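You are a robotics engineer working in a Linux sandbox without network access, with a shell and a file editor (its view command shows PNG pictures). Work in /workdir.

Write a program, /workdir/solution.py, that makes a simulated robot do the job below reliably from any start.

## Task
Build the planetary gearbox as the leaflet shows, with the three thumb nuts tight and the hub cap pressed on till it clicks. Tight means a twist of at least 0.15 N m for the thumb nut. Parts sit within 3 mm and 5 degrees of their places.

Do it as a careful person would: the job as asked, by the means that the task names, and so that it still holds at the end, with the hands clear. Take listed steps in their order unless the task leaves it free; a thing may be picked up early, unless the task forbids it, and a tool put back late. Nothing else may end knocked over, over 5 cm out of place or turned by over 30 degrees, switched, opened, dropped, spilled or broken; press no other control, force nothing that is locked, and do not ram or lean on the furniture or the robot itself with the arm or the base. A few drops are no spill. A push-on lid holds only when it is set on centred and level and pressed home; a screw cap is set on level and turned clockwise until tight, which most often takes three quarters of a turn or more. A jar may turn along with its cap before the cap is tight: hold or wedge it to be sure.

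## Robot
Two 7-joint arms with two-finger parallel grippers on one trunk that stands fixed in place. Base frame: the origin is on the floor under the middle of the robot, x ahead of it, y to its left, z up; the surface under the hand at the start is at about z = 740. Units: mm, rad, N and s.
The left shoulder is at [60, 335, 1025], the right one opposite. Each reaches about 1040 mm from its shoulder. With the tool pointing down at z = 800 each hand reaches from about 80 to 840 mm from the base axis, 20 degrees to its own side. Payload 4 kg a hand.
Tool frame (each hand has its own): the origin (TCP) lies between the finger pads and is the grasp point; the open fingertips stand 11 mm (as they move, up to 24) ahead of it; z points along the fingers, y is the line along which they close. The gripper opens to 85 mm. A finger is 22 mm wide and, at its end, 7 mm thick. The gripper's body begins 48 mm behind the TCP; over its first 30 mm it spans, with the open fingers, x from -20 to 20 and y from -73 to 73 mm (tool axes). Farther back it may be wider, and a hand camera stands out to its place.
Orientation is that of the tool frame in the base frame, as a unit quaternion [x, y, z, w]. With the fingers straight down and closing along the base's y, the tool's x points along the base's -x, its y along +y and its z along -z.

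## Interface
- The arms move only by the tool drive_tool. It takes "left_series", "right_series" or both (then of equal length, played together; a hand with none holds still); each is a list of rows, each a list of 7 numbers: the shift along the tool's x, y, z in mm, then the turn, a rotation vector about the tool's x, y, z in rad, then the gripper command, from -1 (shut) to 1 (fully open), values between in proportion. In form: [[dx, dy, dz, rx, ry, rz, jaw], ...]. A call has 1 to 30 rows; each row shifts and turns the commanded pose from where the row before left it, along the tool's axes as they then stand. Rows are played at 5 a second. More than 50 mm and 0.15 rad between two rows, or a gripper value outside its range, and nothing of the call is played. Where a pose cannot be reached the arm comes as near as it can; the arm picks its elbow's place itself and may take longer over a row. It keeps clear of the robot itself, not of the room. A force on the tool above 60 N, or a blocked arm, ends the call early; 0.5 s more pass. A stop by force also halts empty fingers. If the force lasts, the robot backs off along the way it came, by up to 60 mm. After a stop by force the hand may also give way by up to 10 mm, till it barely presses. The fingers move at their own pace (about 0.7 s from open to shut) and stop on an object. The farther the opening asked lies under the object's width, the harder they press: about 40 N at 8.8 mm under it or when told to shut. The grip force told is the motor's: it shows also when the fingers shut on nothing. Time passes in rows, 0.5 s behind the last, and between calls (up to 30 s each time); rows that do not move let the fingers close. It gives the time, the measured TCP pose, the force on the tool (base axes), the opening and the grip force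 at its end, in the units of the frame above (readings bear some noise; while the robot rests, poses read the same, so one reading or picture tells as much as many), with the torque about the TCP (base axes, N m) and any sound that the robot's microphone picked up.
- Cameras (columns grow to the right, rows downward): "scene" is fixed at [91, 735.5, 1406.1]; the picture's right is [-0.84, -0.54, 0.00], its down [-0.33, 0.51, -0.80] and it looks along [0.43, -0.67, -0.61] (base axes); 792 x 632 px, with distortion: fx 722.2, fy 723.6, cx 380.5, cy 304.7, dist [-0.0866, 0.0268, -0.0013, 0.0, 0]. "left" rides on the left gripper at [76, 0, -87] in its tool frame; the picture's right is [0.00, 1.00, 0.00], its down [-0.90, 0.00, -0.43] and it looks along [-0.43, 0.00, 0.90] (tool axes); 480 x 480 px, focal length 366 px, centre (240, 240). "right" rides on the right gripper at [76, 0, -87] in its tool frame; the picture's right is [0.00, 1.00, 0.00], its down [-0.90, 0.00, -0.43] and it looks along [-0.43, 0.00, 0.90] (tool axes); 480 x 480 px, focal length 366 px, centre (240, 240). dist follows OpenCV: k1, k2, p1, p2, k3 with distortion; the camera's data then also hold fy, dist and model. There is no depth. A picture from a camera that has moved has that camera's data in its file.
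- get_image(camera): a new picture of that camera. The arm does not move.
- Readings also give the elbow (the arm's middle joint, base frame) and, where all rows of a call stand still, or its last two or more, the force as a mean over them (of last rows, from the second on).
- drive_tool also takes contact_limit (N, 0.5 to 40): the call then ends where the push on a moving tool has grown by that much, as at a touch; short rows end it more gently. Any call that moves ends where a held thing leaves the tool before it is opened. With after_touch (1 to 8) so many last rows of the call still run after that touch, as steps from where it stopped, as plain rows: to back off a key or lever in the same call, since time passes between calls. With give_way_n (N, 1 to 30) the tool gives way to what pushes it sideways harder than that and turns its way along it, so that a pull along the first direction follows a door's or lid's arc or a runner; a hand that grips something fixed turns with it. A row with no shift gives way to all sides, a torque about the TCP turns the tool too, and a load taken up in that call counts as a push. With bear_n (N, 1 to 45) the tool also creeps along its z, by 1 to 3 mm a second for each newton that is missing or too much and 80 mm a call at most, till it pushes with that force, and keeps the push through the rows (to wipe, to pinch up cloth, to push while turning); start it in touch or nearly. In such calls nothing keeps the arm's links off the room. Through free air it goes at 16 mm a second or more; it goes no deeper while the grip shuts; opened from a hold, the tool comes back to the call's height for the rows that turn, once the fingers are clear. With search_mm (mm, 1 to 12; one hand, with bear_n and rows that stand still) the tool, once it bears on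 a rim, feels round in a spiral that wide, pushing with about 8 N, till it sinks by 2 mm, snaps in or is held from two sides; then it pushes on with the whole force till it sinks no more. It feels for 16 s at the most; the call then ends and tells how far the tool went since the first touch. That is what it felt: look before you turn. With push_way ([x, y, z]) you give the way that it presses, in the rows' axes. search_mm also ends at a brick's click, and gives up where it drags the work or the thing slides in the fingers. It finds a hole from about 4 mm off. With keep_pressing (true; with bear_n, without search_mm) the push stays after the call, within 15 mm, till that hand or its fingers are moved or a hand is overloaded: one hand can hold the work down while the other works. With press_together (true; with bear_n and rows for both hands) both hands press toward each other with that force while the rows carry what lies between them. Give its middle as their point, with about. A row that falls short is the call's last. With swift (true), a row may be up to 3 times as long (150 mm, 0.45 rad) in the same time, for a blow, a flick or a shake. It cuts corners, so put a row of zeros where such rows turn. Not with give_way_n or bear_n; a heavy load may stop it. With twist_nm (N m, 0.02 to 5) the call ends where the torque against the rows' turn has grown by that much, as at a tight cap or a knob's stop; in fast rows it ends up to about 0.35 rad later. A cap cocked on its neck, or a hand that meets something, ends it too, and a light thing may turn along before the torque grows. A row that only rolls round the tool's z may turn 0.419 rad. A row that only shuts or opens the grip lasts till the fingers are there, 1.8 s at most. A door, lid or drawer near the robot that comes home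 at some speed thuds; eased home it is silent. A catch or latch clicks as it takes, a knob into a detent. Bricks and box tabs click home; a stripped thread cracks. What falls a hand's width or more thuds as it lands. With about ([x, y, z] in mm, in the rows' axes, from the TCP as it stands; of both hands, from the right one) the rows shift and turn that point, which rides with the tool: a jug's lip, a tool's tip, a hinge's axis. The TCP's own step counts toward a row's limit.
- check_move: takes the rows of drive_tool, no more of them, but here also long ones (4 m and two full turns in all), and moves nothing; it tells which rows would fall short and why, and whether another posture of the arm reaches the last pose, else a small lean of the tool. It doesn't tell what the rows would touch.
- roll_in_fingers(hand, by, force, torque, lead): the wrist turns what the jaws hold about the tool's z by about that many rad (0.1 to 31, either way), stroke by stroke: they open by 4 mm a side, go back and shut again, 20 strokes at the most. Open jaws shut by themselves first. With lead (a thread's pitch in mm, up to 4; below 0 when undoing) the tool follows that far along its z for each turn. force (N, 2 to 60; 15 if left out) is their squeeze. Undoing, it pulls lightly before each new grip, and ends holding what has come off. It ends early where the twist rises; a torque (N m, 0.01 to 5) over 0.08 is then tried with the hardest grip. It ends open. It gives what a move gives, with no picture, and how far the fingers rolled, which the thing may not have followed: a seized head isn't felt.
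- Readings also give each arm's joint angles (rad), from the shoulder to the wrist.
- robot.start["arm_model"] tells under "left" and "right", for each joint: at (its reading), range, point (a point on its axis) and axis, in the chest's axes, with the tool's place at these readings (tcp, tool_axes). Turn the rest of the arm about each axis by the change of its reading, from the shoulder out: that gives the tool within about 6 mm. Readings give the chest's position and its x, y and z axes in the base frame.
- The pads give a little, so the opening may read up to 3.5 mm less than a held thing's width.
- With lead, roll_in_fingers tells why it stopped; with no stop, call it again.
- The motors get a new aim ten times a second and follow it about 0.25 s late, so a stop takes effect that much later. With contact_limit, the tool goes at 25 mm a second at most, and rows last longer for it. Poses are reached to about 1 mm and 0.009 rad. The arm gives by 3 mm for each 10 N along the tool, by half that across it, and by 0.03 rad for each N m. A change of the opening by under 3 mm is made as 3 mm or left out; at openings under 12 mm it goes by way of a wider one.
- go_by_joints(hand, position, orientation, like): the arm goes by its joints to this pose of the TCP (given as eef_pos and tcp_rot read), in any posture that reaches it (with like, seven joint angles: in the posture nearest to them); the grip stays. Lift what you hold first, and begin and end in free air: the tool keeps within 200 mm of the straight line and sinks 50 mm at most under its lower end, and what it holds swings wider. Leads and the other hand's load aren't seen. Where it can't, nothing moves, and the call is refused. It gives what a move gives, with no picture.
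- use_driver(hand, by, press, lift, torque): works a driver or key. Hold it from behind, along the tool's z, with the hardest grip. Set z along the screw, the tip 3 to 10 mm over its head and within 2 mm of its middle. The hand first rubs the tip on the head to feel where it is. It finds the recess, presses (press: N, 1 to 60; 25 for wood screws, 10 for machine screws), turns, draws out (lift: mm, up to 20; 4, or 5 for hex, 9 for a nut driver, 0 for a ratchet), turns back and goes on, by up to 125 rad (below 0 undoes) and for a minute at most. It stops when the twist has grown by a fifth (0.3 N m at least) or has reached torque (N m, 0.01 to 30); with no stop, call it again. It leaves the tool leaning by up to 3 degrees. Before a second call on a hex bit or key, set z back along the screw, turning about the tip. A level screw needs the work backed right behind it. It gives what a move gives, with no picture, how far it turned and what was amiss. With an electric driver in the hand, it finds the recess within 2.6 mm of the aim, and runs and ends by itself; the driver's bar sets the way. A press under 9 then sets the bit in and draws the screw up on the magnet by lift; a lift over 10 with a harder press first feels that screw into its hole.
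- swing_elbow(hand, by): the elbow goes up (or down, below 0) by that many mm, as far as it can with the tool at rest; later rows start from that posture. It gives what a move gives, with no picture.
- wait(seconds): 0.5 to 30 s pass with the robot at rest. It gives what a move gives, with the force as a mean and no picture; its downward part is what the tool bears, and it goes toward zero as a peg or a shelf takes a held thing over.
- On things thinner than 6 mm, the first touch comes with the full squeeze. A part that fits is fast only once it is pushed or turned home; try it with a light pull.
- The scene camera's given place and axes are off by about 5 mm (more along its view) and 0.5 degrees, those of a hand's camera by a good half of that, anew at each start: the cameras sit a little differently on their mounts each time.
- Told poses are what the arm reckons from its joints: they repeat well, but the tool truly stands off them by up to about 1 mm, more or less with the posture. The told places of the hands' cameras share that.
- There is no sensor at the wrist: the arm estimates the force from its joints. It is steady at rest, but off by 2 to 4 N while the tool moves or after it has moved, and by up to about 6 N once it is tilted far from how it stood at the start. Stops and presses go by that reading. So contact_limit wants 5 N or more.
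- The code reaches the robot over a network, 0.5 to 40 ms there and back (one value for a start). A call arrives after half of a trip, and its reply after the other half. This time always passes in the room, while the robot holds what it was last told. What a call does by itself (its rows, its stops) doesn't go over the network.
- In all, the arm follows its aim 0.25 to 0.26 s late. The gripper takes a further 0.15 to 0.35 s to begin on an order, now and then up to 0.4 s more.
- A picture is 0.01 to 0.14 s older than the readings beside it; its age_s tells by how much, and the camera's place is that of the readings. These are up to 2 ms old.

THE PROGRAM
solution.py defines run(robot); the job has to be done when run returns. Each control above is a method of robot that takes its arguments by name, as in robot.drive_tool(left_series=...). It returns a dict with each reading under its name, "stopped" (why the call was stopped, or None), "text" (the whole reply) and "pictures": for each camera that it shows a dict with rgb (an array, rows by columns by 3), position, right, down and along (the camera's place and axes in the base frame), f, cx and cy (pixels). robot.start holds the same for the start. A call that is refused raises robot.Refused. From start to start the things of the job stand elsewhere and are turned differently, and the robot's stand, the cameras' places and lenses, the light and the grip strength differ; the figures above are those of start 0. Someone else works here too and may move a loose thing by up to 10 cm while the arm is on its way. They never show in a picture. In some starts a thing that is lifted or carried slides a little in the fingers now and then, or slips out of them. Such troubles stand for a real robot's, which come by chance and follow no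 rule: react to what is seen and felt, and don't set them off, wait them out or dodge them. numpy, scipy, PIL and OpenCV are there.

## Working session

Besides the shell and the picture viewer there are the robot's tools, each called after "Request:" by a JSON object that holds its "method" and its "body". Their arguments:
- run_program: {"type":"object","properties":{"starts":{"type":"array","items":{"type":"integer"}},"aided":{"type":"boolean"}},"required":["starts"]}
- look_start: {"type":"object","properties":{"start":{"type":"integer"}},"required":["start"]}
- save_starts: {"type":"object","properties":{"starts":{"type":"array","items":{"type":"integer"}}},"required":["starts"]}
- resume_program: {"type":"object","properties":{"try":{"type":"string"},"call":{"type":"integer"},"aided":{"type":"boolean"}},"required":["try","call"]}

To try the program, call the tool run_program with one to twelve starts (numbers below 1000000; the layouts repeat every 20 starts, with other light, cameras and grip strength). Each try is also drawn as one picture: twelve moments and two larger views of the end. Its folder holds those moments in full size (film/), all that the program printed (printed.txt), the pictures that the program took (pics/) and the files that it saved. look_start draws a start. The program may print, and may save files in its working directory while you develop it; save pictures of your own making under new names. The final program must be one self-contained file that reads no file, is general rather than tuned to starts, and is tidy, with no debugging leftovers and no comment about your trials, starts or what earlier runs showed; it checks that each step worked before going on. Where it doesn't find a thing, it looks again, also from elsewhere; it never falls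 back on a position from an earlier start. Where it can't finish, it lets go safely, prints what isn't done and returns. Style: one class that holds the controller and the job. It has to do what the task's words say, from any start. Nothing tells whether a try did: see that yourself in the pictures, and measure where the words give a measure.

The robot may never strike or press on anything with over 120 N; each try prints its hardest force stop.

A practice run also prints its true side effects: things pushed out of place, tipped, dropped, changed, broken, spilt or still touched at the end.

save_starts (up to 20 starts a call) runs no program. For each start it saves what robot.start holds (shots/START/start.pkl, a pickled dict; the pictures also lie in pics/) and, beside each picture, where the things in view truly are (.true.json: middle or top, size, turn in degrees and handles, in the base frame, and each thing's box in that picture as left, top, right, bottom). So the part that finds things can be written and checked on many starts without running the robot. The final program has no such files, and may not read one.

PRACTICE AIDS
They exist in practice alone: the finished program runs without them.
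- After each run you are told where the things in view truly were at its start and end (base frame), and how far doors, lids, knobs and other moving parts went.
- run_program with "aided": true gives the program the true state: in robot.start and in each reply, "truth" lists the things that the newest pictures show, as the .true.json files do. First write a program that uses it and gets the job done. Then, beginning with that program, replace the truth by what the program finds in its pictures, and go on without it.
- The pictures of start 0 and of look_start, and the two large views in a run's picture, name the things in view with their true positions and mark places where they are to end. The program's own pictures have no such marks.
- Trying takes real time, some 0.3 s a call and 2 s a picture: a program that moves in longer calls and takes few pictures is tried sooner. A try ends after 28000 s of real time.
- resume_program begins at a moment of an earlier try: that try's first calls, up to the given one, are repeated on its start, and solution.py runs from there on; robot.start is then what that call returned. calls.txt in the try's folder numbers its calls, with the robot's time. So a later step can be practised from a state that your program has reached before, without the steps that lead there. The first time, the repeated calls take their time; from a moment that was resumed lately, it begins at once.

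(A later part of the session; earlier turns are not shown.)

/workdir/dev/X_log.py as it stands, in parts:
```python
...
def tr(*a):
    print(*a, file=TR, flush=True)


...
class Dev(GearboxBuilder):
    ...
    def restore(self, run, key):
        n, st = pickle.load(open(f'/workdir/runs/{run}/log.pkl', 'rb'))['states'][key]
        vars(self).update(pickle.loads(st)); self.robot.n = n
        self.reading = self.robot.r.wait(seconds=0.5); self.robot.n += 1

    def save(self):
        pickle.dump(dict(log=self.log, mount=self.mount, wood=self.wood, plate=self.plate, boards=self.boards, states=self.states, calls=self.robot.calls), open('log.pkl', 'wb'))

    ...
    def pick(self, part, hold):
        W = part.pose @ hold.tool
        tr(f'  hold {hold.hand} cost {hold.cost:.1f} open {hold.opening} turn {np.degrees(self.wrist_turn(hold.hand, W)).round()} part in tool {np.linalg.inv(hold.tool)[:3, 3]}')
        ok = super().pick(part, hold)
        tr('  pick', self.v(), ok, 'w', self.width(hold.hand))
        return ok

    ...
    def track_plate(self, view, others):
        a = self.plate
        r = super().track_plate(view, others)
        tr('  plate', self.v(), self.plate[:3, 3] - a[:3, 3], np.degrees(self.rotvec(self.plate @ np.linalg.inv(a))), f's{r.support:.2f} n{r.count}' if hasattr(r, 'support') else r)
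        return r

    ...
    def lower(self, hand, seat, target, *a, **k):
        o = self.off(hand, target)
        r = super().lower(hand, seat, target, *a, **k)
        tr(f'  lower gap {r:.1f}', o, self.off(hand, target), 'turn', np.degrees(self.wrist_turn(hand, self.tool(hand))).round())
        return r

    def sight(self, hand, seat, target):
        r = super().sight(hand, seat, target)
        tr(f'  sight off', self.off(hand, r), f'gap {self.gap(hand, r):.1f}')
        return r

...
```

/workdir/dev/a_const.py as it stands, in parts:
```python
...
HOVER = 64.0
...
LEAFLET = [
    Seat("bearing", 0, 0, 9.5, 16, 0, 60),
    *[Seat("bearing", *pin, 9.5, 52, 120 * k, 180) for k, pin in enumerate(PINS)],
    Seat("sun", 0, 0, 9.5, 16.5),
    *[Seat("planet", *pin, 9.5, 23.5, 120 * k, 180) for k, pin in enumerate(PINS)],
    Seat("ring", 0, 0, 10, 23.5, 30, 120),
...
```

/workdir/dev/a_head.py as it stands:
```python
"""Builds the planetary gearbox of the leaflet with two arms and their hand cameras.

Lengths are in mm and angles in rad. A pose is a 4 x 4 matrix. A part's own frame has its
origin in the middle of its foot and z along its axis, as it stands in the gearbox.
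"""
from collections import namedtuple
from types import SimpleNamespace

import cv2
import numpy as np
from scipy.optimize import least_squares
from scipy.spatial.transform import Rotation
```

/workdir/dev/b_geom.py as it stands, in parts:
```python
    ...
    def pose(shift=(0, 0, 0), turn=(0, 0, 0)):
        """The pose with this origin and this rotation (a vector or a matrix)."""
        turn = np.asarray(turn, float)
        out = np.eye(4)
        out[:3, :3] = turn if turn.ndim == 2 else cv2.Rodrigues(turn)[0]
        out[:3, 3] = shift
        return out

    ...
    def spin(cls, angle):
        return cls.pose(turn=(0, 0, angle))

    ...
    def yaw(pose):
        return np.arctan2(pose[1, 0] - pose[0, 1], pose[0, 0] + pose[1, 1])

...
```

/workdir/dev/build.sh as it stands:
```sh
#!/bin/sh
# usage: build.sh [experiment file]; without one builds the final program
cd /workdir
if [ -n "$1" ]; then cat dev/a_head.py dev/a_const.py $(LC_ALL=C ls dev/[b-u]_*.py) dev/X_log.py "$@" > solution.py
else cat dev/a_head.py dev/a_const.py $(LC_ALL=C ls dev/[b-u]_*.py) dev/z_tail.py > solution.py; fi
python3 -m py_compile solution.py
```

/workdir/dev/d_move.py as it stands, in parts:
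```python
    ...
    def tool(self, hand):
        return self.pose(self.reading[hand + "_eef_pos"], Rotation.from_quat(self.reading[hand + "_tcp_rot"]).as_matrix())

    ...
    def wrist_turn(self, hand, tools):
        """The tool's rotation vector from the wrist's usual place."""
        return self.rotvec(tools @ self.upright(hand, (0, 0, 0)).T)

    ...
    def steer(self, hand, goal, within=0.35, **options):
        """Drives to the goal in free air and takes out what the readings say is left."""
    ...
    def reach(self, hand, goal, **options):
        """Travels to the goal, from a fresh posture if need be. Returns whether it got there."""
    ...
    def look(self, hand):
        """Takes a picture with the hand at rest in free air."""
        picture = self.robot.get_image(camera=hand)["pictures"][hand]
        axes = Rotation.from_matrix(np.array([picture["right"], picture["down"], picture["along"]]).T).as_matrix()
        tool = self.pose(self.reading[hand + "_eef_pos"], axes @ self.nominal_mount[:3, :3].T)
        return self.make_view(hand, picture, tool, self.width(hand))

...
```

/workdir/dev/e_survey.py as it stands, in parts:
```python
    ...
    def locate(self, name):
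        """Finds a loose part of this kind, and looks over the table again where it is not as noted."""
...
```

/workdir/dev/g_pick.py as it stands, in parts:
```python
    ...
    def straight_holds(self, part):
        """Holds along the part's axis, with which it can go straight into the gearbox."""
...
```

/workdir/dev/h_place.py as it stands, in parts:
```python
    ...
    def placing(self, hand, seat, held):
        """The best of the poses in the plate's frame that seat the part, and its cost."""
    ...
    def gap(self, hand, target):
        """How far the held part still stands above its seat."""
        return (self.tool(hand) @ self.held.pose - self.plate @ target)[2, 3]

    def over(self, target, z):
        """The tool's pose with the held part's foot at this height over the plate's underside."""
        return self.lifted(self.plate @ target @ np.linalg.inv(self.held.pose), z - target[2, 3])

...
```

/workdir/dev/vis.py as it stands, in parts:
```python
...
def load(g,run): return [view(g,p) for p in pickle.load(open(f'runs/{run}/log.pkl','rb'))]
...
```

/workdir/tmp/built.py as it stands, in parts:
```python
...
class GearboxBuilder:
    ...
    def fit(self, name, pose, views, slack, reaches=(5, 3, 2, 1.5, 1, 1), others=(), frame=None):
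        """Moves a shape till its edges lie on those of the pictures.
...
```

Request:
{"method": "resume_program", "body": {"try": "013_start12", "call": 349}}

```text
start 12: the program ran to its end; ended at 644 s after 25 calls; force stops 0; side effects: none; picture: runs/014_start12/film.png
truly, at the start (base frame, mm): gearbox plate middle [528.0, -10.0, 766.0], turned -80.0 degrees; ball bearing middle [344.0, 325.0, 758.0], turned -87.0 degrees; ball bearing middle [346.0, 266.0, 758.0], turned -87.0 degrees; ball bearing middle [349.0, 206.0, 758.0], turned -87.0 degrees; ball bearing middle [352.0, 146.0, 758.0], turned -87.0 degrees; planet gear middle [420.0, 334.0, 756.0], turned 173.0 degrees; gear spacer middle [589.0, 263.0, 758.0], turned -119.0 degrees; planet gear middle [418.0, 239.0, 756.0], turned -76.0 degrees; gear spacer middle [482.0, 185.0, 758.0], turned 45.0 degrees; planet gear middle [421.0, 138.0, 756.0], turned -28.0 degrees; gear spacer middle [494.0, 131.0, 758.0], turned 85.0 degrees; sun gear middle [498.0, 272.0, 761.0], turned -80.0 degrees; ring gear middle [503.0, -183.0, 756.0], turned -88.0 degrees; spider plate middle [565.0, -343.0, 758.0], turned -73.0 degrees; hand wheel middle [404.0, -364.0, 772.0], turned -165.0 degrees; thumb nut middle [404.0, -166.0, 756.0], turned -77.0 degrees
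truly, at the end (base frame, mm): gearbox plate middle [528.0, -9.0, 766.0], turned -80.0 degrees; planet gear middle [563.0, -3.0, 757.0], turned 95.0 degrees; gear spacer middle [563.0, -3.0, 766.0], turned 159.0 degrees; planet gear middle [505.0, 18.0, 757.0], turned -27.0 degrees; gear spacer middle [516.0, -43.0, 766.0], turned -9.0 degrees; planet gear middle [516.0, -43.0, 757.0], turned -27.0 degrees; gear spacer middle [505.0, 18.0, 766.0], turned 124.0 degrees; sun gear middle [528.0, -9.0, 762.0], turned -59.0 degrees; ring gear middle [528.0, -9.0, 757.0], turned -137.0 degrees; spider plate middle [536.0, -8.0, 779.0], turned -80.0 degrees; hand wheel middle [404.0, -364.0, 772.0], turned -165.0 degrees; thumb nut middle [404.0, -166.0, 756.0], turned -77.0 degrees; thumb nut middle [563.0, -3.0, 790.0], turned 121.0 degrees; thumb nut middle [370.0, -276.0, 756.0], turned -93.0 degrees; hub cap middle [288.0, -314.0, 748.0], turned -175.0 degrees; leaflet middle [788.0, -81.0, 873.0], turned -98.0 degrees
```

```bash
cd /workdir; cat runs/014*/trace.txt | cut -c1-900
```

```text
  inspect v1 [ 307. -140.  756.] [ 305.18 -142.09  738.97] tilt 0 s0.64
  hold left cost 2.0 open 37.3 turn [-0.  0. -2.] part in tool [-0.   -0.   29.45]
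    #358 t441 drive_tool {'contact_limit': 9} pos[ 304.7 -139.5  767.6] F[1.9 2.2 0.3] w37.8 stop=None
  pick v2 True w 25.0
  held v3 shift [-0.21  0.1   0.06] turn [ 0.  -0.2  0.6] s0.60
  plate v3 [-0.68  0.5   0.14] [ 0.    0.01 -0.09] s0.72 n345
  sight off [-0.79 -0.52] gap 21.9
    #363 t448 drive_tool {'contact_limit': 9} pos[562.1  -2.  824.1] F[0.1 0.3 1.2] w25.0 stop=None
    #367 t452 drive_tool {'contact_limit': 9} pos[562.5  -1.9 818. ] F[0.5 0.1 1.5] w25.0 stop=stopped in row 8 (left hand): the force on the tool changed 
  lower gap 6.6 [ 0.57 -0.02] [-0.64 -0.17] turn [ 0. -0. -5.]
  held v4 shift [ 0.1   0.09 -0.02] turn [-0.  -0.3 -0.1] s0.65
  plate v4 [-0.11 -0.13 -0.17] [-0.   -0.   -0.03] s0.73 n220
  sight off [-0.7  -0.18] gap 6.8
== on call 368 t452
    #369 t514 roll_in_fingers {'by': 31, 'lead': 1.25, 'force': 15, 'torque': 0.25} pos[562.3  -2.8 816.4] F[ 0.1  0.7 -0.6] w37.4 stop=None
TEXT t: 514.4 | fingers rolled: 14.661 | strokes: 6 z [562.3, -2.8, 816.4] T [0.09, 0.08, -0.09] F [0.1, 0.7, -0.6] turn [   0.   -1. -125.]
  plate v5 [-0.01  0.15  0.19] [-0.    0.    0.23] s0.55 n293
== roll0 call 370 t514
    #371 t574 roll_in_fingers {'by': 31, 'lead': 1.25, 'force': 15, 'torque': 0.25} pos[561.6  -1.8 813.8] F[-0.6  1.2 -1.1] w37.4 stop=None
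TEXT t: 574.0 | fingers rolled: 12.566 | strokes: 5 z [561.6, -1.8, 813.8] T [-0.11, -0.08, -0.06] F [-0.6, 1.2, -1.1] turn [  -0.   -1. -126.]
  plate v6 [0.31 0.16 0.11] [-0.    0.01  0.14] s0.57 n277
== roll1 call 372 t574
    #373 t644 roll_in_fingers {'by': 31, 'lead': 1.25, 'force': 15, 'torque': 0.25} pos[563.   -1.8 813.2] F[ 1.   0.8 -1.2] w36.7 stop=None
TEXT t: 644.0 | fingers rolled: 11.414 | strokes: 6 z [563.0, -1.8, 813.2] T [-0.06, 0.08, -0.02] F [1.0, 0.8, -1.2] turn [ -0.  -1. -61.]
  plate v7 [ 0.27  0.49 -0.21] [-0.02 -0.02  0.03] s0.54 n261
== roll2 call 374 t644
```

```bash
cd /workdir && python3 - <<'EOF'
import pickle
d=pickle.load(open('runs/014_start12/log.pkl','rb'))
for n,name,kw,out in d['calls']:
    if name=='roll_in_fingers':
        print(n,{k:v for k,v in out.items() if not k.startswith(('right','chest')) and k!='text'}); 
print(d['calls'][-1][3]['text'])
EOF
cat runs/014_start12/printed.txt | head; tail -5 runs/014_start12/calls.txt; ls -la --time-style=full-iso runs/014_start12 | head -12
```

```text
369 {'stopped': None, 't': 514.4, 'left_eef_pos': [562.3, -2.8, 816.4], 'left_tcp_rot': [0.303, 0.953, -0.003, 0.004], 'left_force': [0.1, 0.7, -0.6], 'left_mean force': [0.17, 0.56, -0.5], 'left_ft_torque': [0.09, 0.08, -0.09], 'left_width': 37.4, 'left_grasp_force': 0.0, 'left_joint angles': [0.244, 1.037, -0.764, 1.187, 0.702, 1.166, 2.744], 'left_elbow': [411.1, 250.2, 1243.1], 'fingers rolled': 14.661, 'strokes': 6}
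371 {'stopped': None, 't': 574.0, 'left_eef_pos': [561.6, -1.8, 813.8], 'left_tcp_rot': [0.306, 0.952, -0.008, 0.006], 'left_force': [-0.6, 1.2, -1.1], 'left_mean force': [-0.67, 1.33, -1.12], 'left_ft_torque': [-0.11, -0.08, -0.06], 'left_width': 37.4, 'left_grasp_force': 0.0, 'left_joint angles': [0.227, 1.04, -0.784, 1.204, 0.716, 1.152, 2.742], 'left_elbow': [413.0, 256.0, 1242.0], 'fingers rolled': 12.566, 'strokes': 5}
373 {'stopped': None, 't': 644.0, 'left_eef_pos': [563.0, -1.8, 813.2], 'left_tcp_rot': [-0.252, 0.968, -0.006, 0.001], 'left_force': [1.0, 0.8, -1.2], 'left_mean force': [1.03, 0.82, -1.07], 'left_ft_torque': [-0.06, 0.08, -0.02], 'left_width': 36.7, 'left_grasp_force': 0.0, 'left_joint angles': [0.325, 0.976, -0.545, 1.197, 0.497, 1.086, 1.738], 'left_elbow': [391.1, 225.0, 1263.1], 'fingers rolled': 11.414, 'strokes': 6}
t: 644.0
left_eef_pos: [563.0, -1.8, 813.2]
left_tcp_rot: [-0.252, 0.968, -0.006, 0.001]
left_force: [1.0, 0.8, -1.2]
left_mean force: [1.03, 0.82, -1.07]
left_ft_torque: [-0.06, 0.08, -0.02]
left_width: 36.7
left_grasp_force: 0.0
left_joint angles: [0.325, 0.976, -0.545, 1.197, 0.497, 1.086, 1.738]
left_elbow: [391.1, 225.0, 1263.1]
right_eef_pos: [401.2, -390.2, 1000.8]
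right_tcp_rot: [0.706, 0.708, -0.002, 0.001]
right_force: [-0.4, 0.2, -1.0]
right_mean force: [-0.43, 0.23, -0.95]
right_ft_torque: [-0.09, 0.13, 0.19]
right_width: 85.0
right_grasp_force: 0.0
right_joint angles: [0.307, 0.148, 0.557, 1.871, -0.08, 1.147, 1.852]
right_elbow: [125.0, -316.2, 1439.9]
chest position: [0.1, 0.1, 1024.8]
chest axes: [[1.0, 0.0, 0.0], [0.0, 1.0, 0.0], [0.0, 0.0, 1.0]]
fingers rolled: 11.414
strokes: 6
370 514.4 s get_image
371 574.0 s roll_in_fingers
372 574.1 s get_image
373 644.0 s roll_in_fingers
374 644.0 s get_image
total 14296
drwxr-xr-x  4 agent agent     4096 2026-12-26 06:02:04.323684526 +0000 .
drwxr-xr-x 26 agent agent     4096 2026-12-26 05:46:08.927644229 +0000 ..
-rw-r--r--  1 agent agent     8314 1970-01-01 00:00:00.000000000 +0000 calls.txt
drwxr-xr-x  2 agent agent     4096 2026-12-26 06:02:04.311684525 +0000 film
-rw-r--r--  1 agent agent  1394289 1970-01-01 00:00:00.000000000 +0000 film.png
-rw-r--r--  1 agent agent 13137207 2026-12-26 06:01:37.288996802 +0000 log.pkl
drwxr-xr-x  2 agent agent     4096 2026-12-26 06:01:37.230299700 +0000 pics
-rw-r--r--  1 agent agent        0 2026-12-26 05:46:09.268250180 +0000 printed.txt
-rw-r--r--  1 agent agent    67617 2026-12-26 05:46:08.935072212 +0000 solution.py
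-rw-r--r--  1 agent agent     2039 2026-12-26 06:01:37.283683385 +0000 trace.txt
```

```bash
cd /workdir && cat > dev/E7.py <<'EOF'


def say(g, hand, tag=''):
    r = g.reading
    tr(tag, 't', r['t'], {k: v for k, v in r.items() if not k.startswith(('left_', 'right_', 'chest', 't', 'pic'))}, r[hand + '_eef_pos'], 'T', r[hand + '_ft_torque'], 'F', r[hand + '_force'], 'w', r[hand + '_width'], r[hand + '_grasp_force'], 'turn', np.degrees(g.wrist_turn(hand, g.tool(hand))).round(1)[2], f'real {time.time() - T0:.0f}')


def run(robot):
    global T0
    T0 = time.time()
    g = Dev(robot)
    try:
        g.restore('013_start12', 13)
        seat = LEAFLET[13]
        part = g.locate(seat.name)
        holds = g.straight_holds(part)[:40]
        hold = min(holds, key=lambda h: h.cost + g.placing(h.hand, seat, np.linalg.inv(h.tool))[1])
        hand = hold.hand
        g.pick(part, hold)
        target, _ = g.placing(hand, seat, g.held.pose)
        target = target @ g.spin(1.75 - g.wrist_turn(hand, g.over(target, HOVER))[2])
        g.reach(hand, g.over(target, HOVER))
        target = g.sight(hand, seat, target)
        g.steer(hand, g.over(target, seat.entry + 3), step=5, contact_limit=9)
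        g.lower(hand, seat, target)
        say(g, hand, 'on')
        z = seat.z + g.gap(hand, target)
        g.held = None
        jaw = lambda w: w / 42.5 - 1
        def drive(rows, **o):
            g.reading = g.robot.r.drive_tool(**{hand + '_series': [list(map(float, r)) for r in rows]}, **o); g.robot.n += 1
            return g.reading['stopped']
        def see():
            nonlocal z
            v = g.look(hand); g.track_plate(v, [('nut', g.plate @ g.pose((seat.x, seat.y, z)))])
            f = max((g.fit('nut', g.plate @ g.pose((seat.x, seat.y, z - .5), (0, 0, a)), [v], (.2, .2, 1.5, .005, .005, .2), (3, 2, 1.5, 1, 1)) for a in (0, .17, .35)), key=lambda f: f.support)
            p = np.linalg.inv(g.plate) @ f.pose; z = p[2, 3]
            tr(f'   nut z {z:.2f} s{f.support:.2f} in tool', (np.linalg.inv(v.tool) @ f.pose)[:3, 3])
        shut, wide, A = jaw(22), jaw(33), 7 * np.pi / 6
        for k in range(14):
            t0 = g.wrist_turn(hand, g.tool(hand))[2]
            stop = drive([[0, 0, 0, 0, 0, 0, shut], [0, 0, .7, 0, 0, 0, shut]] + [[0, 0, 0, 0, 0, A / 9, shut]] * 9, twist_nm=0.2)
            say(g, hand, f'stroke {k}')
            if stop: break
            drive([[0, 0, 0, 0, 0, 0, wide]] + [[0, 0, 0, 0, 0, -A / 9, wide]] * 9 + [[0, 0, 0, 0, 0, 0, wide]])
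            if k % 2: see()
        drive([[0, 0, 0, 0, 0, 0, wide]]); say(g, hand, 'open'); see()
        back = 0.5236 * round((g.wrist_turn(hand, g.tool(hand))[2] - .8) / 0.5236)
        drive([[0, 0, 0, 0, 0, back / 9, wide]] * 9); say(g, hand, 'back')
        drive([[0, 0, 0, 0, 0, 0, jaw(12)]] * 3); say(g, hand, 'shut')
        for k in range(8):
            drive([[0, 0, 0, 0, 0, .02, jaw(12)]] + [[0, 0, 0, 0, 0, 0, jaw(12)]] * 2); say(g, hand, f'step {k}')
        drive([[0, 0, 0, 0, 0, 0, wide]]); see()
        drive([[0, 0, 0, 0, 0, 0, jaw(12)]] * 2 + [[0, 0, 2, 0, 0, 0, jaw(12)]] * 3 + [[0, 0, 0, 0, 0, 0, jaw(12)]] * 2); say(g, hand, 'pressed')
        for k in range(8):
            drive([[0, 0, 0, 0, 0, .02, jaw(12)]] + [[0, 0, 0, 0, 0, 0, jaw(12)]] * 2); say(g, hand, f'step {k}')
        drive([[0, 0, -6, 0, 0, 0, jaw(12)], [0, 0, 0, 0, 0, 0, wide]]); see()
        g.reading = g.robot.roll_in_fingers(hand=hand, by=1.5, lead=1.25, force=15, torque=0.25); say(g, hand, 'roll')
        see()
    finally:
        g.save()
EOF
sh dev/build.sh dev/E7.py
```

```text
(no output)
```

Request:
{"method": "resume_program", "body": {"try": "013_start12", "call": 349}}

```text
start 12: the program ran to its end; ended at 526 s after 56 calls; force stops 0; side effects: none; picture: runs/015_start12/film.png
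truly, at the start (base frame, mm): gearbox plate middle [528.0, -10.0, 766.0], turned -80.0 degrees; ball bearing middle [344.0, 325.0, 758.0], turned -87.0 degrees; ball bearing middle [346.0, 266.0, 758.0], turned -87.0 degrees; ball bearing middle [349.0, 206.0, 758.0], turned -87.0 degrees; ball bearing middle [352.0, 146.0, 758.0], turned -87.0 degrees; planet gear middle [420.0, 334.0, 756.0], turned 173.0 degrees; gear spacer middle [589.0, 263.0, 758.0], turned -119.0 degrees; planet gear middle [418.0, 239.0, 756.0], turned -76.0 degrees; gear spacer middle [482.0, 185.0, 758.0], turned 45.0 degrees; planet gear middle [421.0, 138.0, 756.0], turned -28.0 degrees; gear spacer middle [494.0, 131.0, 758.0], turned 85.0 degrees; sun gear middle [498.0, 272.0, 761.0], turned -80.0 degrees; ring gear middle [503.0, -183.0, 756.0], turned -88.0 degrees; spider plate middle [565.0, -343.0, 758.0], turned -73.0 degrees; hand wheel middle [404.0, -364.0, 772.0], turned -165.0 degrees; thumb nut middle [404.0, -166.0, 756.0], turned -77.0 degrees
truly, at the end (base frame, mm): gearbox plate middle [528.0, -9.0, 766.0], turned -80.0 degrees; planet gear middle [563.0, -3.0, 757.0], turned 95.0 degrees; gear spacer middle [563.0, -3.0, 766.0], turned 158.0 degrees; planet gear middle [505.0, 18.0, 757.0], turned -27.0 degrees; gear spacer middle [515.0, -43.0, 766.0], turned -9.0 degrees; planet gear middle [515.0, -42.0, 757.0], turned -27.0 degrees; gear spacer middle [505.0, 18.0, 766.0], turned 124.0 degrees; sun gear middle [528.0, -9.0, 762.0], turned -59.0 degrees; ring gear middle [528.0, -9.0, 757.0], turned -137.0 degrees; spider plate middle [536.0, -7.0, 779.0], turned -80.0 degrees; hand wheel middle [404.0, -364.0, 772.0], turned -165.0 degrees; thumb nut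 middle [404.0, -166.0, 756.0], turned -77.0 degrees; thumb nut middle [563.0, -3.0, 794.0], turned -57.0 degrees; thumb nut middle [370.0, -276.0, 756.0], turned -93.0 degrees; hub cap middle [288.0, -314.0, 748.0], turned -175.0 degrees; leaflet middle [788.0, -81.0, 873.0], turned -98.0 degrees
```

```bash
cd /workdir; cat runs/015*/trace.txt | cut -c1-330 | tail -n +10
```

```text
  lower gap 7.7 [ 0.45 -0.55] [ 0.8  -0.38] turn [ -0.  -1. 100.]
on t 452.7 {'stopped': "stopped in row 7 (left hand): the force on the tool changed by as much as was asked; the commanded pose now lies on the row's line, as far along as the tool got", "left joints allow a turn about the tool's z of": [4.363, -2.793], 'stopped in row 7 (left hand)': "the force on the tool changed by as much as
stroke 0 t 456.7 {'stopped': None, "left joints allow a turn about the tool's z of": [0.698, -6.283]} [561.9, -3.5, 818.0] T [-0.14, 0.11, -0.11] F [-0.6, 0.4, -0.3] w 25.0 17.1 turn -109.9 real 42
stroke 1 t 465.4 {'stopped': None, "left joints allow a turn about the tool's z of": [0.698, -6.283]} [562.1, -2.6, 817.1] T [0.01, 0.22, -0.13] F [-1.3, 0.5, 0.0] w 25.0 17.3 turn -109.7 real 59
  plate v4 [0.05 0.62 0.1 ] [-0.   -0.01  0.11] s0.78 n237
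   nut z 49.01 s0.66 in tool [ 0.03  0.1  27.57]
stroke 2 t 474.7 {'stopped': None, "left joints allow a turn about the tool's z of": [0.698, -6.283]} [562.2, -2.5, 816.6] T [-0.12, 0.22, 0.02] F [0.5, 2.0, -0.3] w 25.0 16.7 turn -109.7 real 78
stroke 3 t 483.6 {'stopped': None, "left joints allow a turn about the tool's z of": [0.698, -6.283]} [562.3, -2.2, 815.7] T [0.0, 0.14, 0.0] F [0.8, 0.9, -0.4] w 25.0 16.1 turn -109.6 real 97
  plate v5 [0.1  0.4  0.03] [-0.  -0.   0.2] s0.79 n234
   nut z 47.64 s0.67 in tool [ 0.35 -0.47 27.51]
stroke 4 t 490.6 {'stopped': 'stopped in row 5 (left hand): the torque grew by the amount asked; the commanded pose is now the measured one', "left joints allow a turn about the tool's z of": [3.316, -3.84], 'stopped in row 5 (left hand)': 'the torque grew by the amount asked; the commanded pose is now the measured one'} [562.0,
open t 491.7 {'stopped': None, "left joints allow a turn about the tool's z of": [3.316, -3.84]} [562.1, -1.8, 815.2] T [0.01, 0.13, 0.01] F [1.1, 0.5, 1.2] w 33.1 0.0 turn 43.7 real 112
  plate v6 [-0.56  0.08 -0.02] [ 0.01  0.02 -0.13] s0.74 n256
   nut z 47.49 s0.76 in tool [ 0.08  0.19 27.59]
back t 494.1 {'stopped': None, "left joints allow a turn about the tool's z of": [3.316, -3.84]} [562.1, -1.8, 815.1] T [0.0, 0.14, 0.04] F [1.2, 0.5, 1.1] w 33.1 0.0 turn 43.7 real 114
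shut t 495.6 {'stopped': None, "left joints allow a turn about the tool's z of": [3.316, -3.84]} [562.1, -1.8, 815.2] T [0.02, 0.15, 0.02] F [1.1, 0.5, 1.3] w 25.0 26.3 turn 43.7 real 118
step 0 t 496.8 {'stopped': None, "left joints allow a turn about the tool's z of": [3.316, -3.84]} [562.1, -1.8, 815.2] T [-0.11, 0.09, 0.01] F [0.7, 1.4, 0.7] w 25.0 27.0 turn 42.7 real 121
step 1 t 497.9 {'stopped': None, "left joints allow a turn about the tool's z of": [3.316, -3.84]} [562.1, -1.8, 815.2] T [0.12, 0.12, 0.01] F [0.6, -0.7, -1.0] w 25.0 26.9 turn 41.4 real 124
step 2 t 499.0 {'stopped': None, "left joints allow a turn about the tool's z of": [3.316, -4.014]} [562.1, -1.8, 815.2] T [-0.11, -0.01, -0.01] F [-0.1, 1.1, -1.3] w 25.0 27.6 turn 40.5 real 127
step 3 t 500.1 {'stopped': None, "left joints allow a turn about the tool's z of": [3.316, -4.014]} [562.1, -1.8, 815.2] T [-0.01, 0.2, -0.02] F [1.7, 0.5, -1.3] w 25.0 27.0 turn 39.3 real 130
step 4 t 501.3 {'stopped': None, "left joints allow a turn about the tool's z of": [3.316, -4.014]} [562.1, -1.7, 815.2] T [0.14, 0.23, 0.07] F [1.9, 0.1, -1.5] w 25.0 27.2 turn 38.0 real 134
step 5 t 502.4 {'stopped': None, "left joints allow a turn about the tool's z of": [3.142, -4.014]} [562.1, -1.7, 815.2] T [0.07, 0.1, 0.06] F [1.3, 0.6, 0.4] w 25.0 26.7 turn 37.0 real 137
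step 6 t 503.5 {'stopped': None, "left joints allow a turn about the tool's z of": [3.142, -4.014]} [562.1, -1.7, 815.2] T [0.1, 0.0, -0.01] F [0.0, 0.2, -1.1] w 25.0 26.2 turn 35.9 real 140
step 7 t 504.6 {'stopped': None, "left joints allow a turn about the tool's z of": [3.142, -4.014]} [562.1, -1.7, 815.2] T [0.09, 0.04, 0.01] F [0.2, 0.2, -0.3] w 25.0 26.5 turn 34.6 real 143
  plate v7 [ 0.01 -0.03 -0.07] [0.   0.01 0.03] s0.73 n242
   nut z 47.57 s0.75 in tool [ 0.11  0.21 27.59]
pressed t 508.1 {'stopped': None, "left joints allow a turn about the tool's z of": [3.142, -4.014]} [562.1, -1.7, 815.2] T [0.16, 0.15, -0.04] F [-2.6, 2.2, 9.1] w 25.0 26.7 turn 34.6 real 151
step 0 t 509.3 {'stopped': None, "left joints allow a turn about the tool's z of": [3.142, -4.014]} [562.2, -1.8, 815.2] T [0.19, 0.23, 0.01] F [-2.7, 1.9, 9.6] w 25.0 27.0 turn 33.5 real 155
step 1 t 510.4 {'stopped': None, "left joints allow a turn about the tool's z of": [3.142, -4.014]} [562.2, -1.8, 815.2] T [0.02, 0.42, -0.01] F [-1.6, 3.4, 9.3] w 25.0 27.1 turn 32.3 real 158
step 2 t 511.5 {'stopped': None, "left joints allow a turn about the tool's z of": [3.142, -4.014]} [562.2, -1.8, 815.1] T [0.1, 0.18, -0.02] F [-3.1, 2.8, 8.3] w 25.0 26.5 turn 31.2 real 162
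step 3 t 512.6 {'stopped': None, "left joints allow a turn about the tool's z of": [3.142, -4.189]} [562.2, -1.8, 815.1] T [0.08, 0.35, 0.0] F [-2.0, 3.0, 9.2] w 25.0 26.6 turn 30.2 real 165
step 4 t 513.8 {'stopped': None, "left joints allow a turn about the tool's z of": [3.142, -4.189]} [562.2, -1.7, 815.1] T [0.07, 0.23, 0.0] F [-2.5, 2.8, 9.3] w 25.0 26.1 turn 29.2 real 169
step 5 t 514.9 {'stopped': None, "left joints allow a turn about the tool's z of": [3.142, -4.189]} [562.2, -1.8, 815.1] T [0.2, 0.28, -0.04] F [-2.1, 1.8, 10.1] w 25.0 26.7 turn 27.6 real 172
step 6 t 516.0 {'stopped': None, "left joints allow a turn about the tool's z of": [2.967, -4.189]} [562.3, -1.8, 815.1] T [0.31, 0.13, -0.06] F [-3.0, 1.5, 9.7] w 25.0 26.2 turn 26.7 real 176
step 7 t 517.1 {'stopped': None, "left joints allow a turn about the tool's z of": [2.967, -4.189]} [562.3, -1.8, 815.1] T [0.2, 0.36, -0.04] F [-1.1, 2.0, 8.9] w 25.0 27.1 turn 25.6 real 179
  plate v8 [ 0.03 -0.06  0.03] [-0.    0.01 -0.02] s0.72 n243
   nut z 47.61 s0.70 in tool [ 0.12  0.27 27.42]
    #404 t526 roll_in_fingers {'by': 1.5, 'lead': 1.25, 'force': 15, 'torque': 0.25} pos[562.4  -2.1 814.7] F[ 1.1  0.9 -0.9] w37.8 stop=None
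roll t 526.2 {'stopped': None, 'fingers rolled': 1.501, 'strokes': 2} [562.4, -2.1, 814.7] T [-0.23, 0.17, -0.09] F [1.1, 0.9, -0.9] w 37.8 0.0 turn -60.5 real 200
  plate v9 [ 0.1   0.1  -0.03] [-0.04 -0.03 -0.13] s0.62 n220
   nut z 46.78 s0.65 in tool [ 0.27  0.21 27.87]
```

```bash
cd /workdir
python3 - <<'EOF'
s=open('dev/E7.py').read()
s=s.replace("not k.startswith(('left_', 'right_', 'chest', 't', 'pic'))}","not k.startswith(('left', 'right', 'chest', 't', 'pic', 'stopped in'))}")
a=s.index("        shut, wide, A"); b=s.index("    finally")
s=s[:a]+'''        shut, wide, A = jaw(22), jaw(33), 4 * np.pi / 3
        drive([[0, 0, 0, 0, 0, 0, shut]])
        for k in range(14):
            t0 = g.wrist_turn(hand, g.tool(hand))[2]
            A = 7 * np.pi / 6 if k == 0 else 4 * np.pi / 3
            stop = drive([[0, 0, 0, 0, 0, 0, shut], [0, 0, .8, 0, 0, 0, shut]] + [[0, 0, 0, 0, 0, A / 10, shut]] * 10, twist_nm=0.3)
            say(g, hand, f'stroke {k}')
            if stop: break
            A = 4 * np.pi / 3
            drive([[0, 0, 0, 0, 0, 0, wide]] + [[0, 0, 0, 0, 0, -A / 10, wide]] * 10 + [[0, 0, 0, 0, 0, 0, wide]])
            z -= .8
            if k > 5: see()
        drive([[0, 0, 0, 0, 0, 0, wide]]); say(g, hand, 'open'); see()
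        back = 0.5236 * round((g.wrist_turn(hand, g.tool(hand))[2] - .8) / 0.5236)
        drive([[0, 0, 0, 0, 0, back / 9, wide]] * 9); say(g, hand, 'back')
        g.reading = g.robot.roll_in_fingers(hand=hand, by=1.5, lead=1.25, force=15, torque=0.25); say(g, hand, 'roll')
        see()
        drive([[0, 0, 0, 0, 0, 0, jaw(12)]] * 3); say(g, hand, 'shut')
        for k in range(7):
            drive([[0, 0, 0, 0, 0, .025, jaw(12)]] + [[0, 0, 0, 0, 0, 0, jaw(12)]] * 2); say(g, hand, f'step {k}')
        drive([[0, 0, 0, 0, 0, 0, wide]]); see()
        drive([[0, 0, 0, 0, 0, 0, jaw(12)]] * 2 + [[0, 0, 2, 0, 0, 0, jaw(12)]] * 3 + [[0, 0, 0, 0, 0, 0, jaw(12)]] * 2); say(g, hand, 'pressed')
        for k in range(7):
            drive([[0, 0, 0, 0, 0, .025, jaw(12)]] + [[0, 0, 0, 0, 0, 0, jaw(12)]] * 2); say(g, hand, f'step {k}')
        drive([[0, 0, -6, 0, 0, 0, jaw(12)], [0, 0, 0, 0, 0, 0, wide]]); see()
'''+s[b:]
open('dev/E7.py','w').write(s)
EOF
sh dev/build.sh dev/E7.py
```

```text
(no output)
```

Request:
{"method": "resume_program", "body": {"try": "013_start12", "call": 349}}

```text
start 12: the program ran to its end; ended at 596 s after 67 calls; force stops 0; side effects: gb nut1 is still touched; picture: runs/016_start12/film.png
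truly, at the start (base frame, mm): gearbox plate middle [528.0, -10.0, 766.0], turned -80.0 degrees; ball bearing middle [344.0, 325.0, 758.0], turned -87.0 degrees; ball bearing middle [346.0, 266.0, 758.0], turned -87.0 degrees; ball bearing middle [349.0, 206.0, 758.0], turned -87.0 degrees; ball bearing middle [352.0, 146.0, 758.0], turned -87.0 degrees; planet gear middle [420.0, 334.0, 756.0], turned 173.0 degrees; gear spacer middle [589.0, 263.0, 758.0], turned -119.0 degrees; planet gear middle [418.0, 239.0, 756.0], turned -76.0 degrees; gear spacer middle [482.0, 185.0, 758.0], turned 45.0 degrees; planet gear middle [421.0, 138.0, 756.0], turned -28.0 degrees; gear spacer middle [494.0, 131.0, 758.0], turned 85.0 degrees; sun gear middle [498.0, 272.0, 761.0], turned -80.0 degrees; ring gear middle [503.0, -183.0, 756.0], turned -88.0 degrees; spider plate middle [565.0, -343.0, 758.0], turned -73.0 degrees; hand wheel middle [404.0, -364.0, 772.0], turned -165.0 degrees; thumb nut middle [404.0, -166.0, 756.0], turned -77.0 degrees
truly, at the end (base frame, mm): gearbox plate middle [501.0, -17.0, 766.0], turned -115.0 degrees; planet gear middle [534.0, -31.0, 757.0], turned 60.0 degrees; gear spacer middle [534.0, -31.0, 766.0], turned 125.0 degrees; planet gear middle [497.0, 19.0, 757.0], turned -60.0 degrees; gear spacer middle [472.0, -37.0, 766.0], turned -43.0 degrees; planet gear middle [472.0, -37.0, 757.0], turned -61.0 degrees; gear spacer middle [498.0, 19.0, 766.0], turned 91.0 degrees; sun gear middle [502.0, -17.0, 762.0], turned -93.0 degrees; ring gear middle [501.0, -16.0, 757.0], turned -171.0 degrees; spider plate middle [510.0, -20.0, 779.0], turned -114.0 degrees; hand wheel middle [404.0, -364.0, 772.0], turned -165.0 degrees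; thumb nut middle [404.0, -166.0, 756.0], turned -77.0 degrees; thumb nut middle [534.0, -32.0, 790.0], turned -165.0 degrees; thumb nut middle [370.0, -276.0, 756.0], turned -93.0 degrees; hub cap middle [288.0, -314.0, 748.0], turned -175.0 degrees; leaflet middle [788.0, -81.0, 873.0], turned -98.0 degrees
```

```bash
cd /workdir; cat runs/016*/trace.txt | sed "s/{'stopped': None}//" | cut -c1-250 | tail -n +10
```

```text
  lower gap 7.6 [0.35 0.17] [ 0.23 -0.02] turn [ -0.  -1. 100.]
on t 451.8 {'stopped': "stopped in row 8 (left hand): the force on the tool changed by as much as was asked; the commanded pose now lies on the row's line, as far along as the tool got"} [561.9, -3.2, 818.6] T [-0.06, 0.25, 0.02] F [1.0, 1.2, 1.5] w 
stroke 0 t 457.7  [561.7, -3.3, 817.9] T [-0.2, 0.2, -0.08] F [2.3, 2.8, 0.5] w 25.0 16.4 turn -109.9 real 45
stroke 1 t 467.4  [561.5, -3.0, 816.7] T [0.19, -0.03, -0.03] F [-1.3, 0.5, 0.8] w 25.0 15.7 turn -109.9 real 64
stroke 2 t 479.2  [561.4, -3.3, 815.7] T [-0.15, 0.25, -0.07] F [1.4, 1.7, 0.2] w 25.0 17.6 turn -109.6 real 89
stroke 3 t 489.7  [561.5, -3.2, 815.1] T [0.26, 0.12, -0.05] F [0.1, -0.1, -0.5] w 25.0 16.0 turn -110.0 real 107
stroke 4 t 500.1  [562.0, -2.6, 814.2] T [0.06, 0.26, 0.11] F [-0.2, 0.5, -1.6] w 25.0 15.9 turn -109.8 real 128
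stroke 5 t 511.9  [561.9, -2.7, 813.4] T [-0.24, 0.12, -0.02] F [-0.6, 1.5, -0.8] w 25.0 17.7 turn -109.8 real 154
stroke 6 t 523.8  [561.8, -3.1, 812.4] T [-0.01, 0.28, -0.14] F [-0.3, 0.8, 0.0] w 25.0 17.8 turn -110.0 real 180
  plate v4 [-0.77  0.62  0.27] [ 0.    0.03 -0.06] s0.71 n297
   nut z 44.59 s0.65 in tool [-0.03 -0.36 28.33]
stroke 7 t 533.3  [561.5, -2.6, 812.3] T [-0.03, 0.13, -0.14] F [0.2, 0.5, -0.2] w 25.0 16.0 turn -109.9 real 200
  plate v5 [ 0.24  0.13 -0.03] [-0.    0.02 -0.02] s0.71 n303
   nut z 43.81 s0.63 in tool [ 0.57 -0.48 27.47]
stroke 8 t 543.5  [561.5, -3.1, 811.3] T [0.01, 0.05, -0.15] F [0.1, 0.4, -1.2] w 25.0 18.1 turn -109.8 real 224
  plate v6 [-0.52 -0.21 -0.01] [-0.    0.01  0.07] s0.71 n304
   nut z 42.94 s0.63 in tool [ 0.19 -0.48 28.15]
stroke 9 t 553.3  [561.9, -3.4, 811.2] T [-0.11, -0.02, 0.08] F [0.2, -0.8, 1.9] w 25.0 14.0 turn -109.9 real 244
  plate v7 [0.22 0.1  0.11] [-0.01  0.   -0.64] s0.70 n305
   nut z 42.77 s0.64 in tool [ 0.34 -0.14 27.12]
stroke 10 t 567.0 {'stopped': 'stopped in row 12 (left hand): the held thing left the tool; the commanded pose is now the measured one'} [561.4, -3.1, 809.8] T [0.12, 0.31, -0.06] F [1.6, 0.3, -0.3] w 21.4 0.0 turn -109.9 real 277
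open t 568.1  [561.6, -3.1, 809.7] T [0.11, 0.34, -0.04] F [1.6, 0.5, -0.1] w 32.8 0.1 turn -109.9 real 278
  plate v8 [0. 0. 0.] [-0.  0.  0.] s0.11 n218
   nut z 42.19 s0.11 in tool [ 0.04 -0.   27.1 ]
back t 570.7  [564.3, -2.8, 812.4] T [-0.3, 0.07, -0.02] F [1.4, 5.0, 1.9] w 32.4 0.0 turn 40.3 real 287
    #395 t573 roll_in_fingers {'by': 1.5, 'lead': 1.25, 'force': 15, 'torque': 0.25} pos[561.7  -2.2 810.6] F[0.8 1.2 0.5] w0.0 stop=the jaws are shut, and hold nothing
roll t 573.3 {'stopped': 'the jaws are shut, and hold nothing', 'fingers rolled': 0.0, 'strokes': 0} [561.7, -2.2, 810.6] T [-0.09, 0.12, -0.06] F [0.8, 1.2, 0.5] w 0.0 19.8 turn 40.2 real 290
  plate v9 [0. 0. 0.] [-0.  0.  0.] s0.15 n228
   nut z 41.36 s0.07 in tool [ 0.65  0.67 28.82]
shut t 574.9  [561.7, -2.3, 810.6] T [-0.07, 0.13, -0.05] F [0.9, 1.2, 0.4] w 12.1 0.1 turn 40.2 real 291
step 0 t 576.0  [561.7, -2.3, 810.7] T [0.15, 0.21, -0.1] F [1.4, -0.6, -0.2] w 12.1 0.1 turn 38.7 real 292
step 1 t 577.2  [561.7, -2.2, 810.6] T [0.09, 0.05, 0.0] F [0.7, 0.3, -0.7] w 12.1 0.0 turn 37.4 real 293
step 2 t 578.3  [561.7, -2.2, 810.5] T [0.02, -0.02, -0.06] F [0.5, 0.9, -0.9] w 12.1 0.1 turn 36.0 real 293
step 3 t 579.4  [561.7, -2.2, 810.4] T [-0.18, 0.05, 0.03] F [0.7, 2.1, 0.2] w 12.1 0.0 turn 34.6 real 294
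step 4 t 580.5  [561.6, -2.2, 810.4] T [-0.05, 0.15, 0.0] F [1.1, 1.1, 0.6] w 12.1 0.1 turn 33.3 real 295
step 5 t 581.7  [562.5, -2.4, 810.0] T [0.0, 0.1, 0.06] F [1.1, 0.3, -0.5] w 12.1 0.1 turn 31.4 real 296
step 6 t 582.8  [562.1, -2.2, 810.5] T [-0.01, 0.2, 0.08] F [1.8, 0.6, -0.7] w 12.1 0.0 turn 30.4 real 296
  plate v10 [0. 0. 0.] [-0.  0.  0.] s0.14 n235
   nut z 40.95 s0.09 in tool [ 0.77  2.45 29.49]
pressed t 586.3  [562.6, -2.4, 804.0] T [-0.11, 0.23, -0.09] F [1.0, 1.1, 1.0] w 11.7 0.0 turn 30.0 real 301
step 0 t 587.4  [562.6, -2.5, 804.2] T [-0.22, 0.15, -0.11] F [0.9, 1.7, 1.1] w 11.7 0.0 turn 29.0 real 302
step 1 t 588.6  [562.5, -2.6, 804.0] T [-0.2, 0.32, -0.07] F [1.8, 1.9, 0.9] w 11.7 0.1 turn 27.1 real 302
step 2 t 589.7  [562.4, -2.5, 804.5] T [-0.1, -0.03, 0.0] F [-0.1, 1.6, -0.2] w 11.7 0.1 turn 25.7 real 303
step 3 t 590.8  [562.2, -2.5, 804.0] T [0.05, 0.11, -0.05] F [1.0, 0.6, -0.5] w 11.7 0.1 turn 24.5 real 304
step 4 t 591.9  [562.2, -2.4, 804.4] T [-0.02, 0.13, -0.08] F [0.4, 1.3, -1.3] w 11.7 0.0 turn 23.1 real 304
step 5 t 593.0  [562.2, -2.4, 804.4] T [-0.09, 0.24, 0.0] F [1.2, 1.5, -2.1] w 11.7 0.1 turn 21.6 real 305
step 6 t 594.2  [562.1, -2.4, 804.3] T [-0.07, 0.12, 0.02] F [0.5, 1.1, -1.5] w 11.7 0.1 turn 20.1 real 306
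  plate v11 [0. 0. 0.] [-0.  0.  0.] s0.14 n243
   nut z 40.44 s0.10 in tool [ 0.46  0.92 29.63]
```

```bash
cd /workdir && sed -n '380,392p' runs/016_start12/calls.txt | paste -sd' '; cat > dev/E8.py <<'EOF'


def say(g, hand, tag=''):
    r = g.reading
    tr(tag, 't', r['t'], {k: v for k, v in r.items() if not k.startswith(('left', 'right', 'chest', 't', 'pic', 'stopped in')) and v}, r[hand + '_eef_pos'], 'T', r[hand + '_ft_torque'], 'F', r[hand + '_force'], 'w', r[hand + '_width'], r[hand + '_grasp_force'], 'turn', np.degrees(g.wrist_turn(hand, g.tool(hand))).round(1)[2], f'real {time.time() - T0:.0f}')


def run(robot):
    global T0
    T0 = time.time()
    g = Dev(robot)
    try:
        g.restore('013_start12', 13)
        seat, hand, z = LEAFLET[13], 'left', 42.9
        g.plate = pickle.load(open('/workdir/runs/016_start12/log.pkl', 'rb'))['log'][7]['plate']
        jaw = lambda w: w / 42.5 - 1
        def drive(rows, **o):
            g.reading = g.robot.r.drive_tool(**{hand + '_series': [list(map(float, r)) for r in rows]}, **o); g.robot.n += 1
            return g.reading['stopped']
        def see():
            nonlocal z
            v = g.look(hand); g.track_plate(v, [('nut', g.plate @ g.pose((seat.x, seat.y, z)))])
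            f = max((g.fit('nut', g.plate @ g.pose((seat.x, seat.y, z), (0, 0, a)), [v], (.2, .2, 1.5, .005, .005, .2), (3, 2, 1.5, 1, 1)) for a in (0, .17, .35)), key=lambda f: f.support)
            p = np.linalg.inv(g.plate) @ f.pose; z = p[2, 3]
            tr(f'   nut z {z:.2f} yaw {np.degrees(g.yaw(p)) % 30:.1f} s{f.support:.2f} in tool', (np.linalg.inv(v.tool) @ f.pose)[:3, 3])
        shut, wide = jaw(10), jaw(33)
        still = [0, 0, 0, 0, 0, 0, shut]
        see()
        drive([still] * 2); say(g, hand, 'shut')
        for k in range(30):
            stop = drive([[0, 0, 0, 0, 0, .06, shut]] * 2 + [still] * 2); say(g, hand, f'step {k}')
            if k % 2:
                a = g.yaw(g.plate); see()
                if abs(g.yaw(g.plate) - a) > .03: break
        for press in (5, 5):
            drive([[0, 0, press / 2, 0, 0, 0, shut]] * 2 + [still] * 2); say(g, hand, 'pressed')
            for k in range(6):
                drive([[0, 0, 0, 0, 0, .03, shut]] + [still] * 2); say(g, hand, f'step {k}')
                if k % 2: see()
        drive([[0, 0, -8, 0, 0, 0, shut], [0, 0, 0, 0, 0, 0, wide]]); see()
        g.reading = g.robot.roll_in_fingers(hand=hand, by=1.5, lead=1.25, force=15, torque=0.2); say(g, hand, 'roll')
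        see()
    finally:
        g.save()
EOF
sh dev/build.sh dev/E8.py
```

```text
380 528.5 s drive_tool 381 528.5 s get_image 382 533.3 s drive_tool 383 538.0 s drive_tool 384 538.0 s get_image 385 543.5 s drive_tool 386 548.1 s drive_tool 387 548.2 s get_image 388 553.3 s drive_tool 389 558.0 s drive_tool 390 558.0 s get_image 391 567.0 s drive_tool 392 568.1 s drive_tool
```

Request:
{"method": "resume_program", "body": {"try": "016_start12", "call": 387}}

```text
start 12: the program ran to its end; ended at 629 s after 72 calls; force stops 0; side effects: none; picture: runs/017_start12/film.png
truly, at the start (base frame, mm): gearbox plate middle [528.0, -10.0, 766.0], turned -80.0 degrees; ball bearing middle [344.0, 325.0, 758.0], turned -87.0 degrees; ball bearing middle [346.0, 266.0, 758.0], turned -87.0 degrees; ball bearing middle [349.0, 206.0, 758.0], turned -87.0 degrees; ball bearing middle [352.0, 146.0, 758.0], turned -87.0 degrees; planet gear middle [420.0, 334.0, 756.0], turned 173.0 degrees; gear spacer middle [589.0, 263.0, 758.0], turned -119.0 degrees; planet gear middle [418.0, 239.0, 756.0], turned -76.0 degrees; gear spacer middle [482.0, 185.0, 758.0], turned 45.0 degrees; planet gear middle [421.0, 138.0, 756.0], turned -28.0 degrees; gear spacer middle [494.0, 131.0, 758.0], turned 85.0 degrees; sun gear middle [498.0, 272.0, 761.0], turned -80.0 degrees; ring gear middle [503.0, -183.0, 756.0], turned -88.0 degrees; spider plate middle [565.0, -343.0, 758.0], turned -73.0 degrees; hand wheel middle [404.0, -364.0, 772.0], turned -165.0 degrees; thumb nut middle [404.0, -166.0, 756.0], turned -77.0 degrees
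truly, at the end (base frame, mm): gearbox plate middle [526.0, -8.0, 766.0], turned -82.0 degrees; planet gear middle [561.0, -3.0, 757.0], turned 93.0 degrees; gear spacer middle [561.0, -3.0, 766.0], turned 157.0 degrees; planet gear middle [504.0, 20.0, 757.0], turned -28.0 degrees; gear spacer middle [512.0, -41.0, 766.0], turned -11.0 degrees; planet gear middle [512.0, -41.0, 757.0], turned -29.0 degrees; gear spacer middle [504.0, 20.0, 766.0], turned 123.0 degrees; sun gear middle [526.0, -8.0, 762.0], turned -61.0 degrees; ring gear middle [526.0, -8.0, 757.0], turned -139.0 degrees; spider plate middle [534.0, -7.0, 779.0], turned -81.0 degrees; hand wheel middle [404.0, -364.0, 772.0], turned -165.0 degrees; thumb nut middle [404.0, -166.0, 756.0], turned -77.0 degrees; thumb nut middle [561.0, -3.0, 790.0], turned -131.0 degrees; thumb nut middle [370.0, -276.0, 756.0], turned -93.0 degrees; hub cap middle [288.0, -314.0, 748.0], turned -175.0 degrees; leaflet middle [788.0, -81.0, 873.0], turned -98.0 degrees
```

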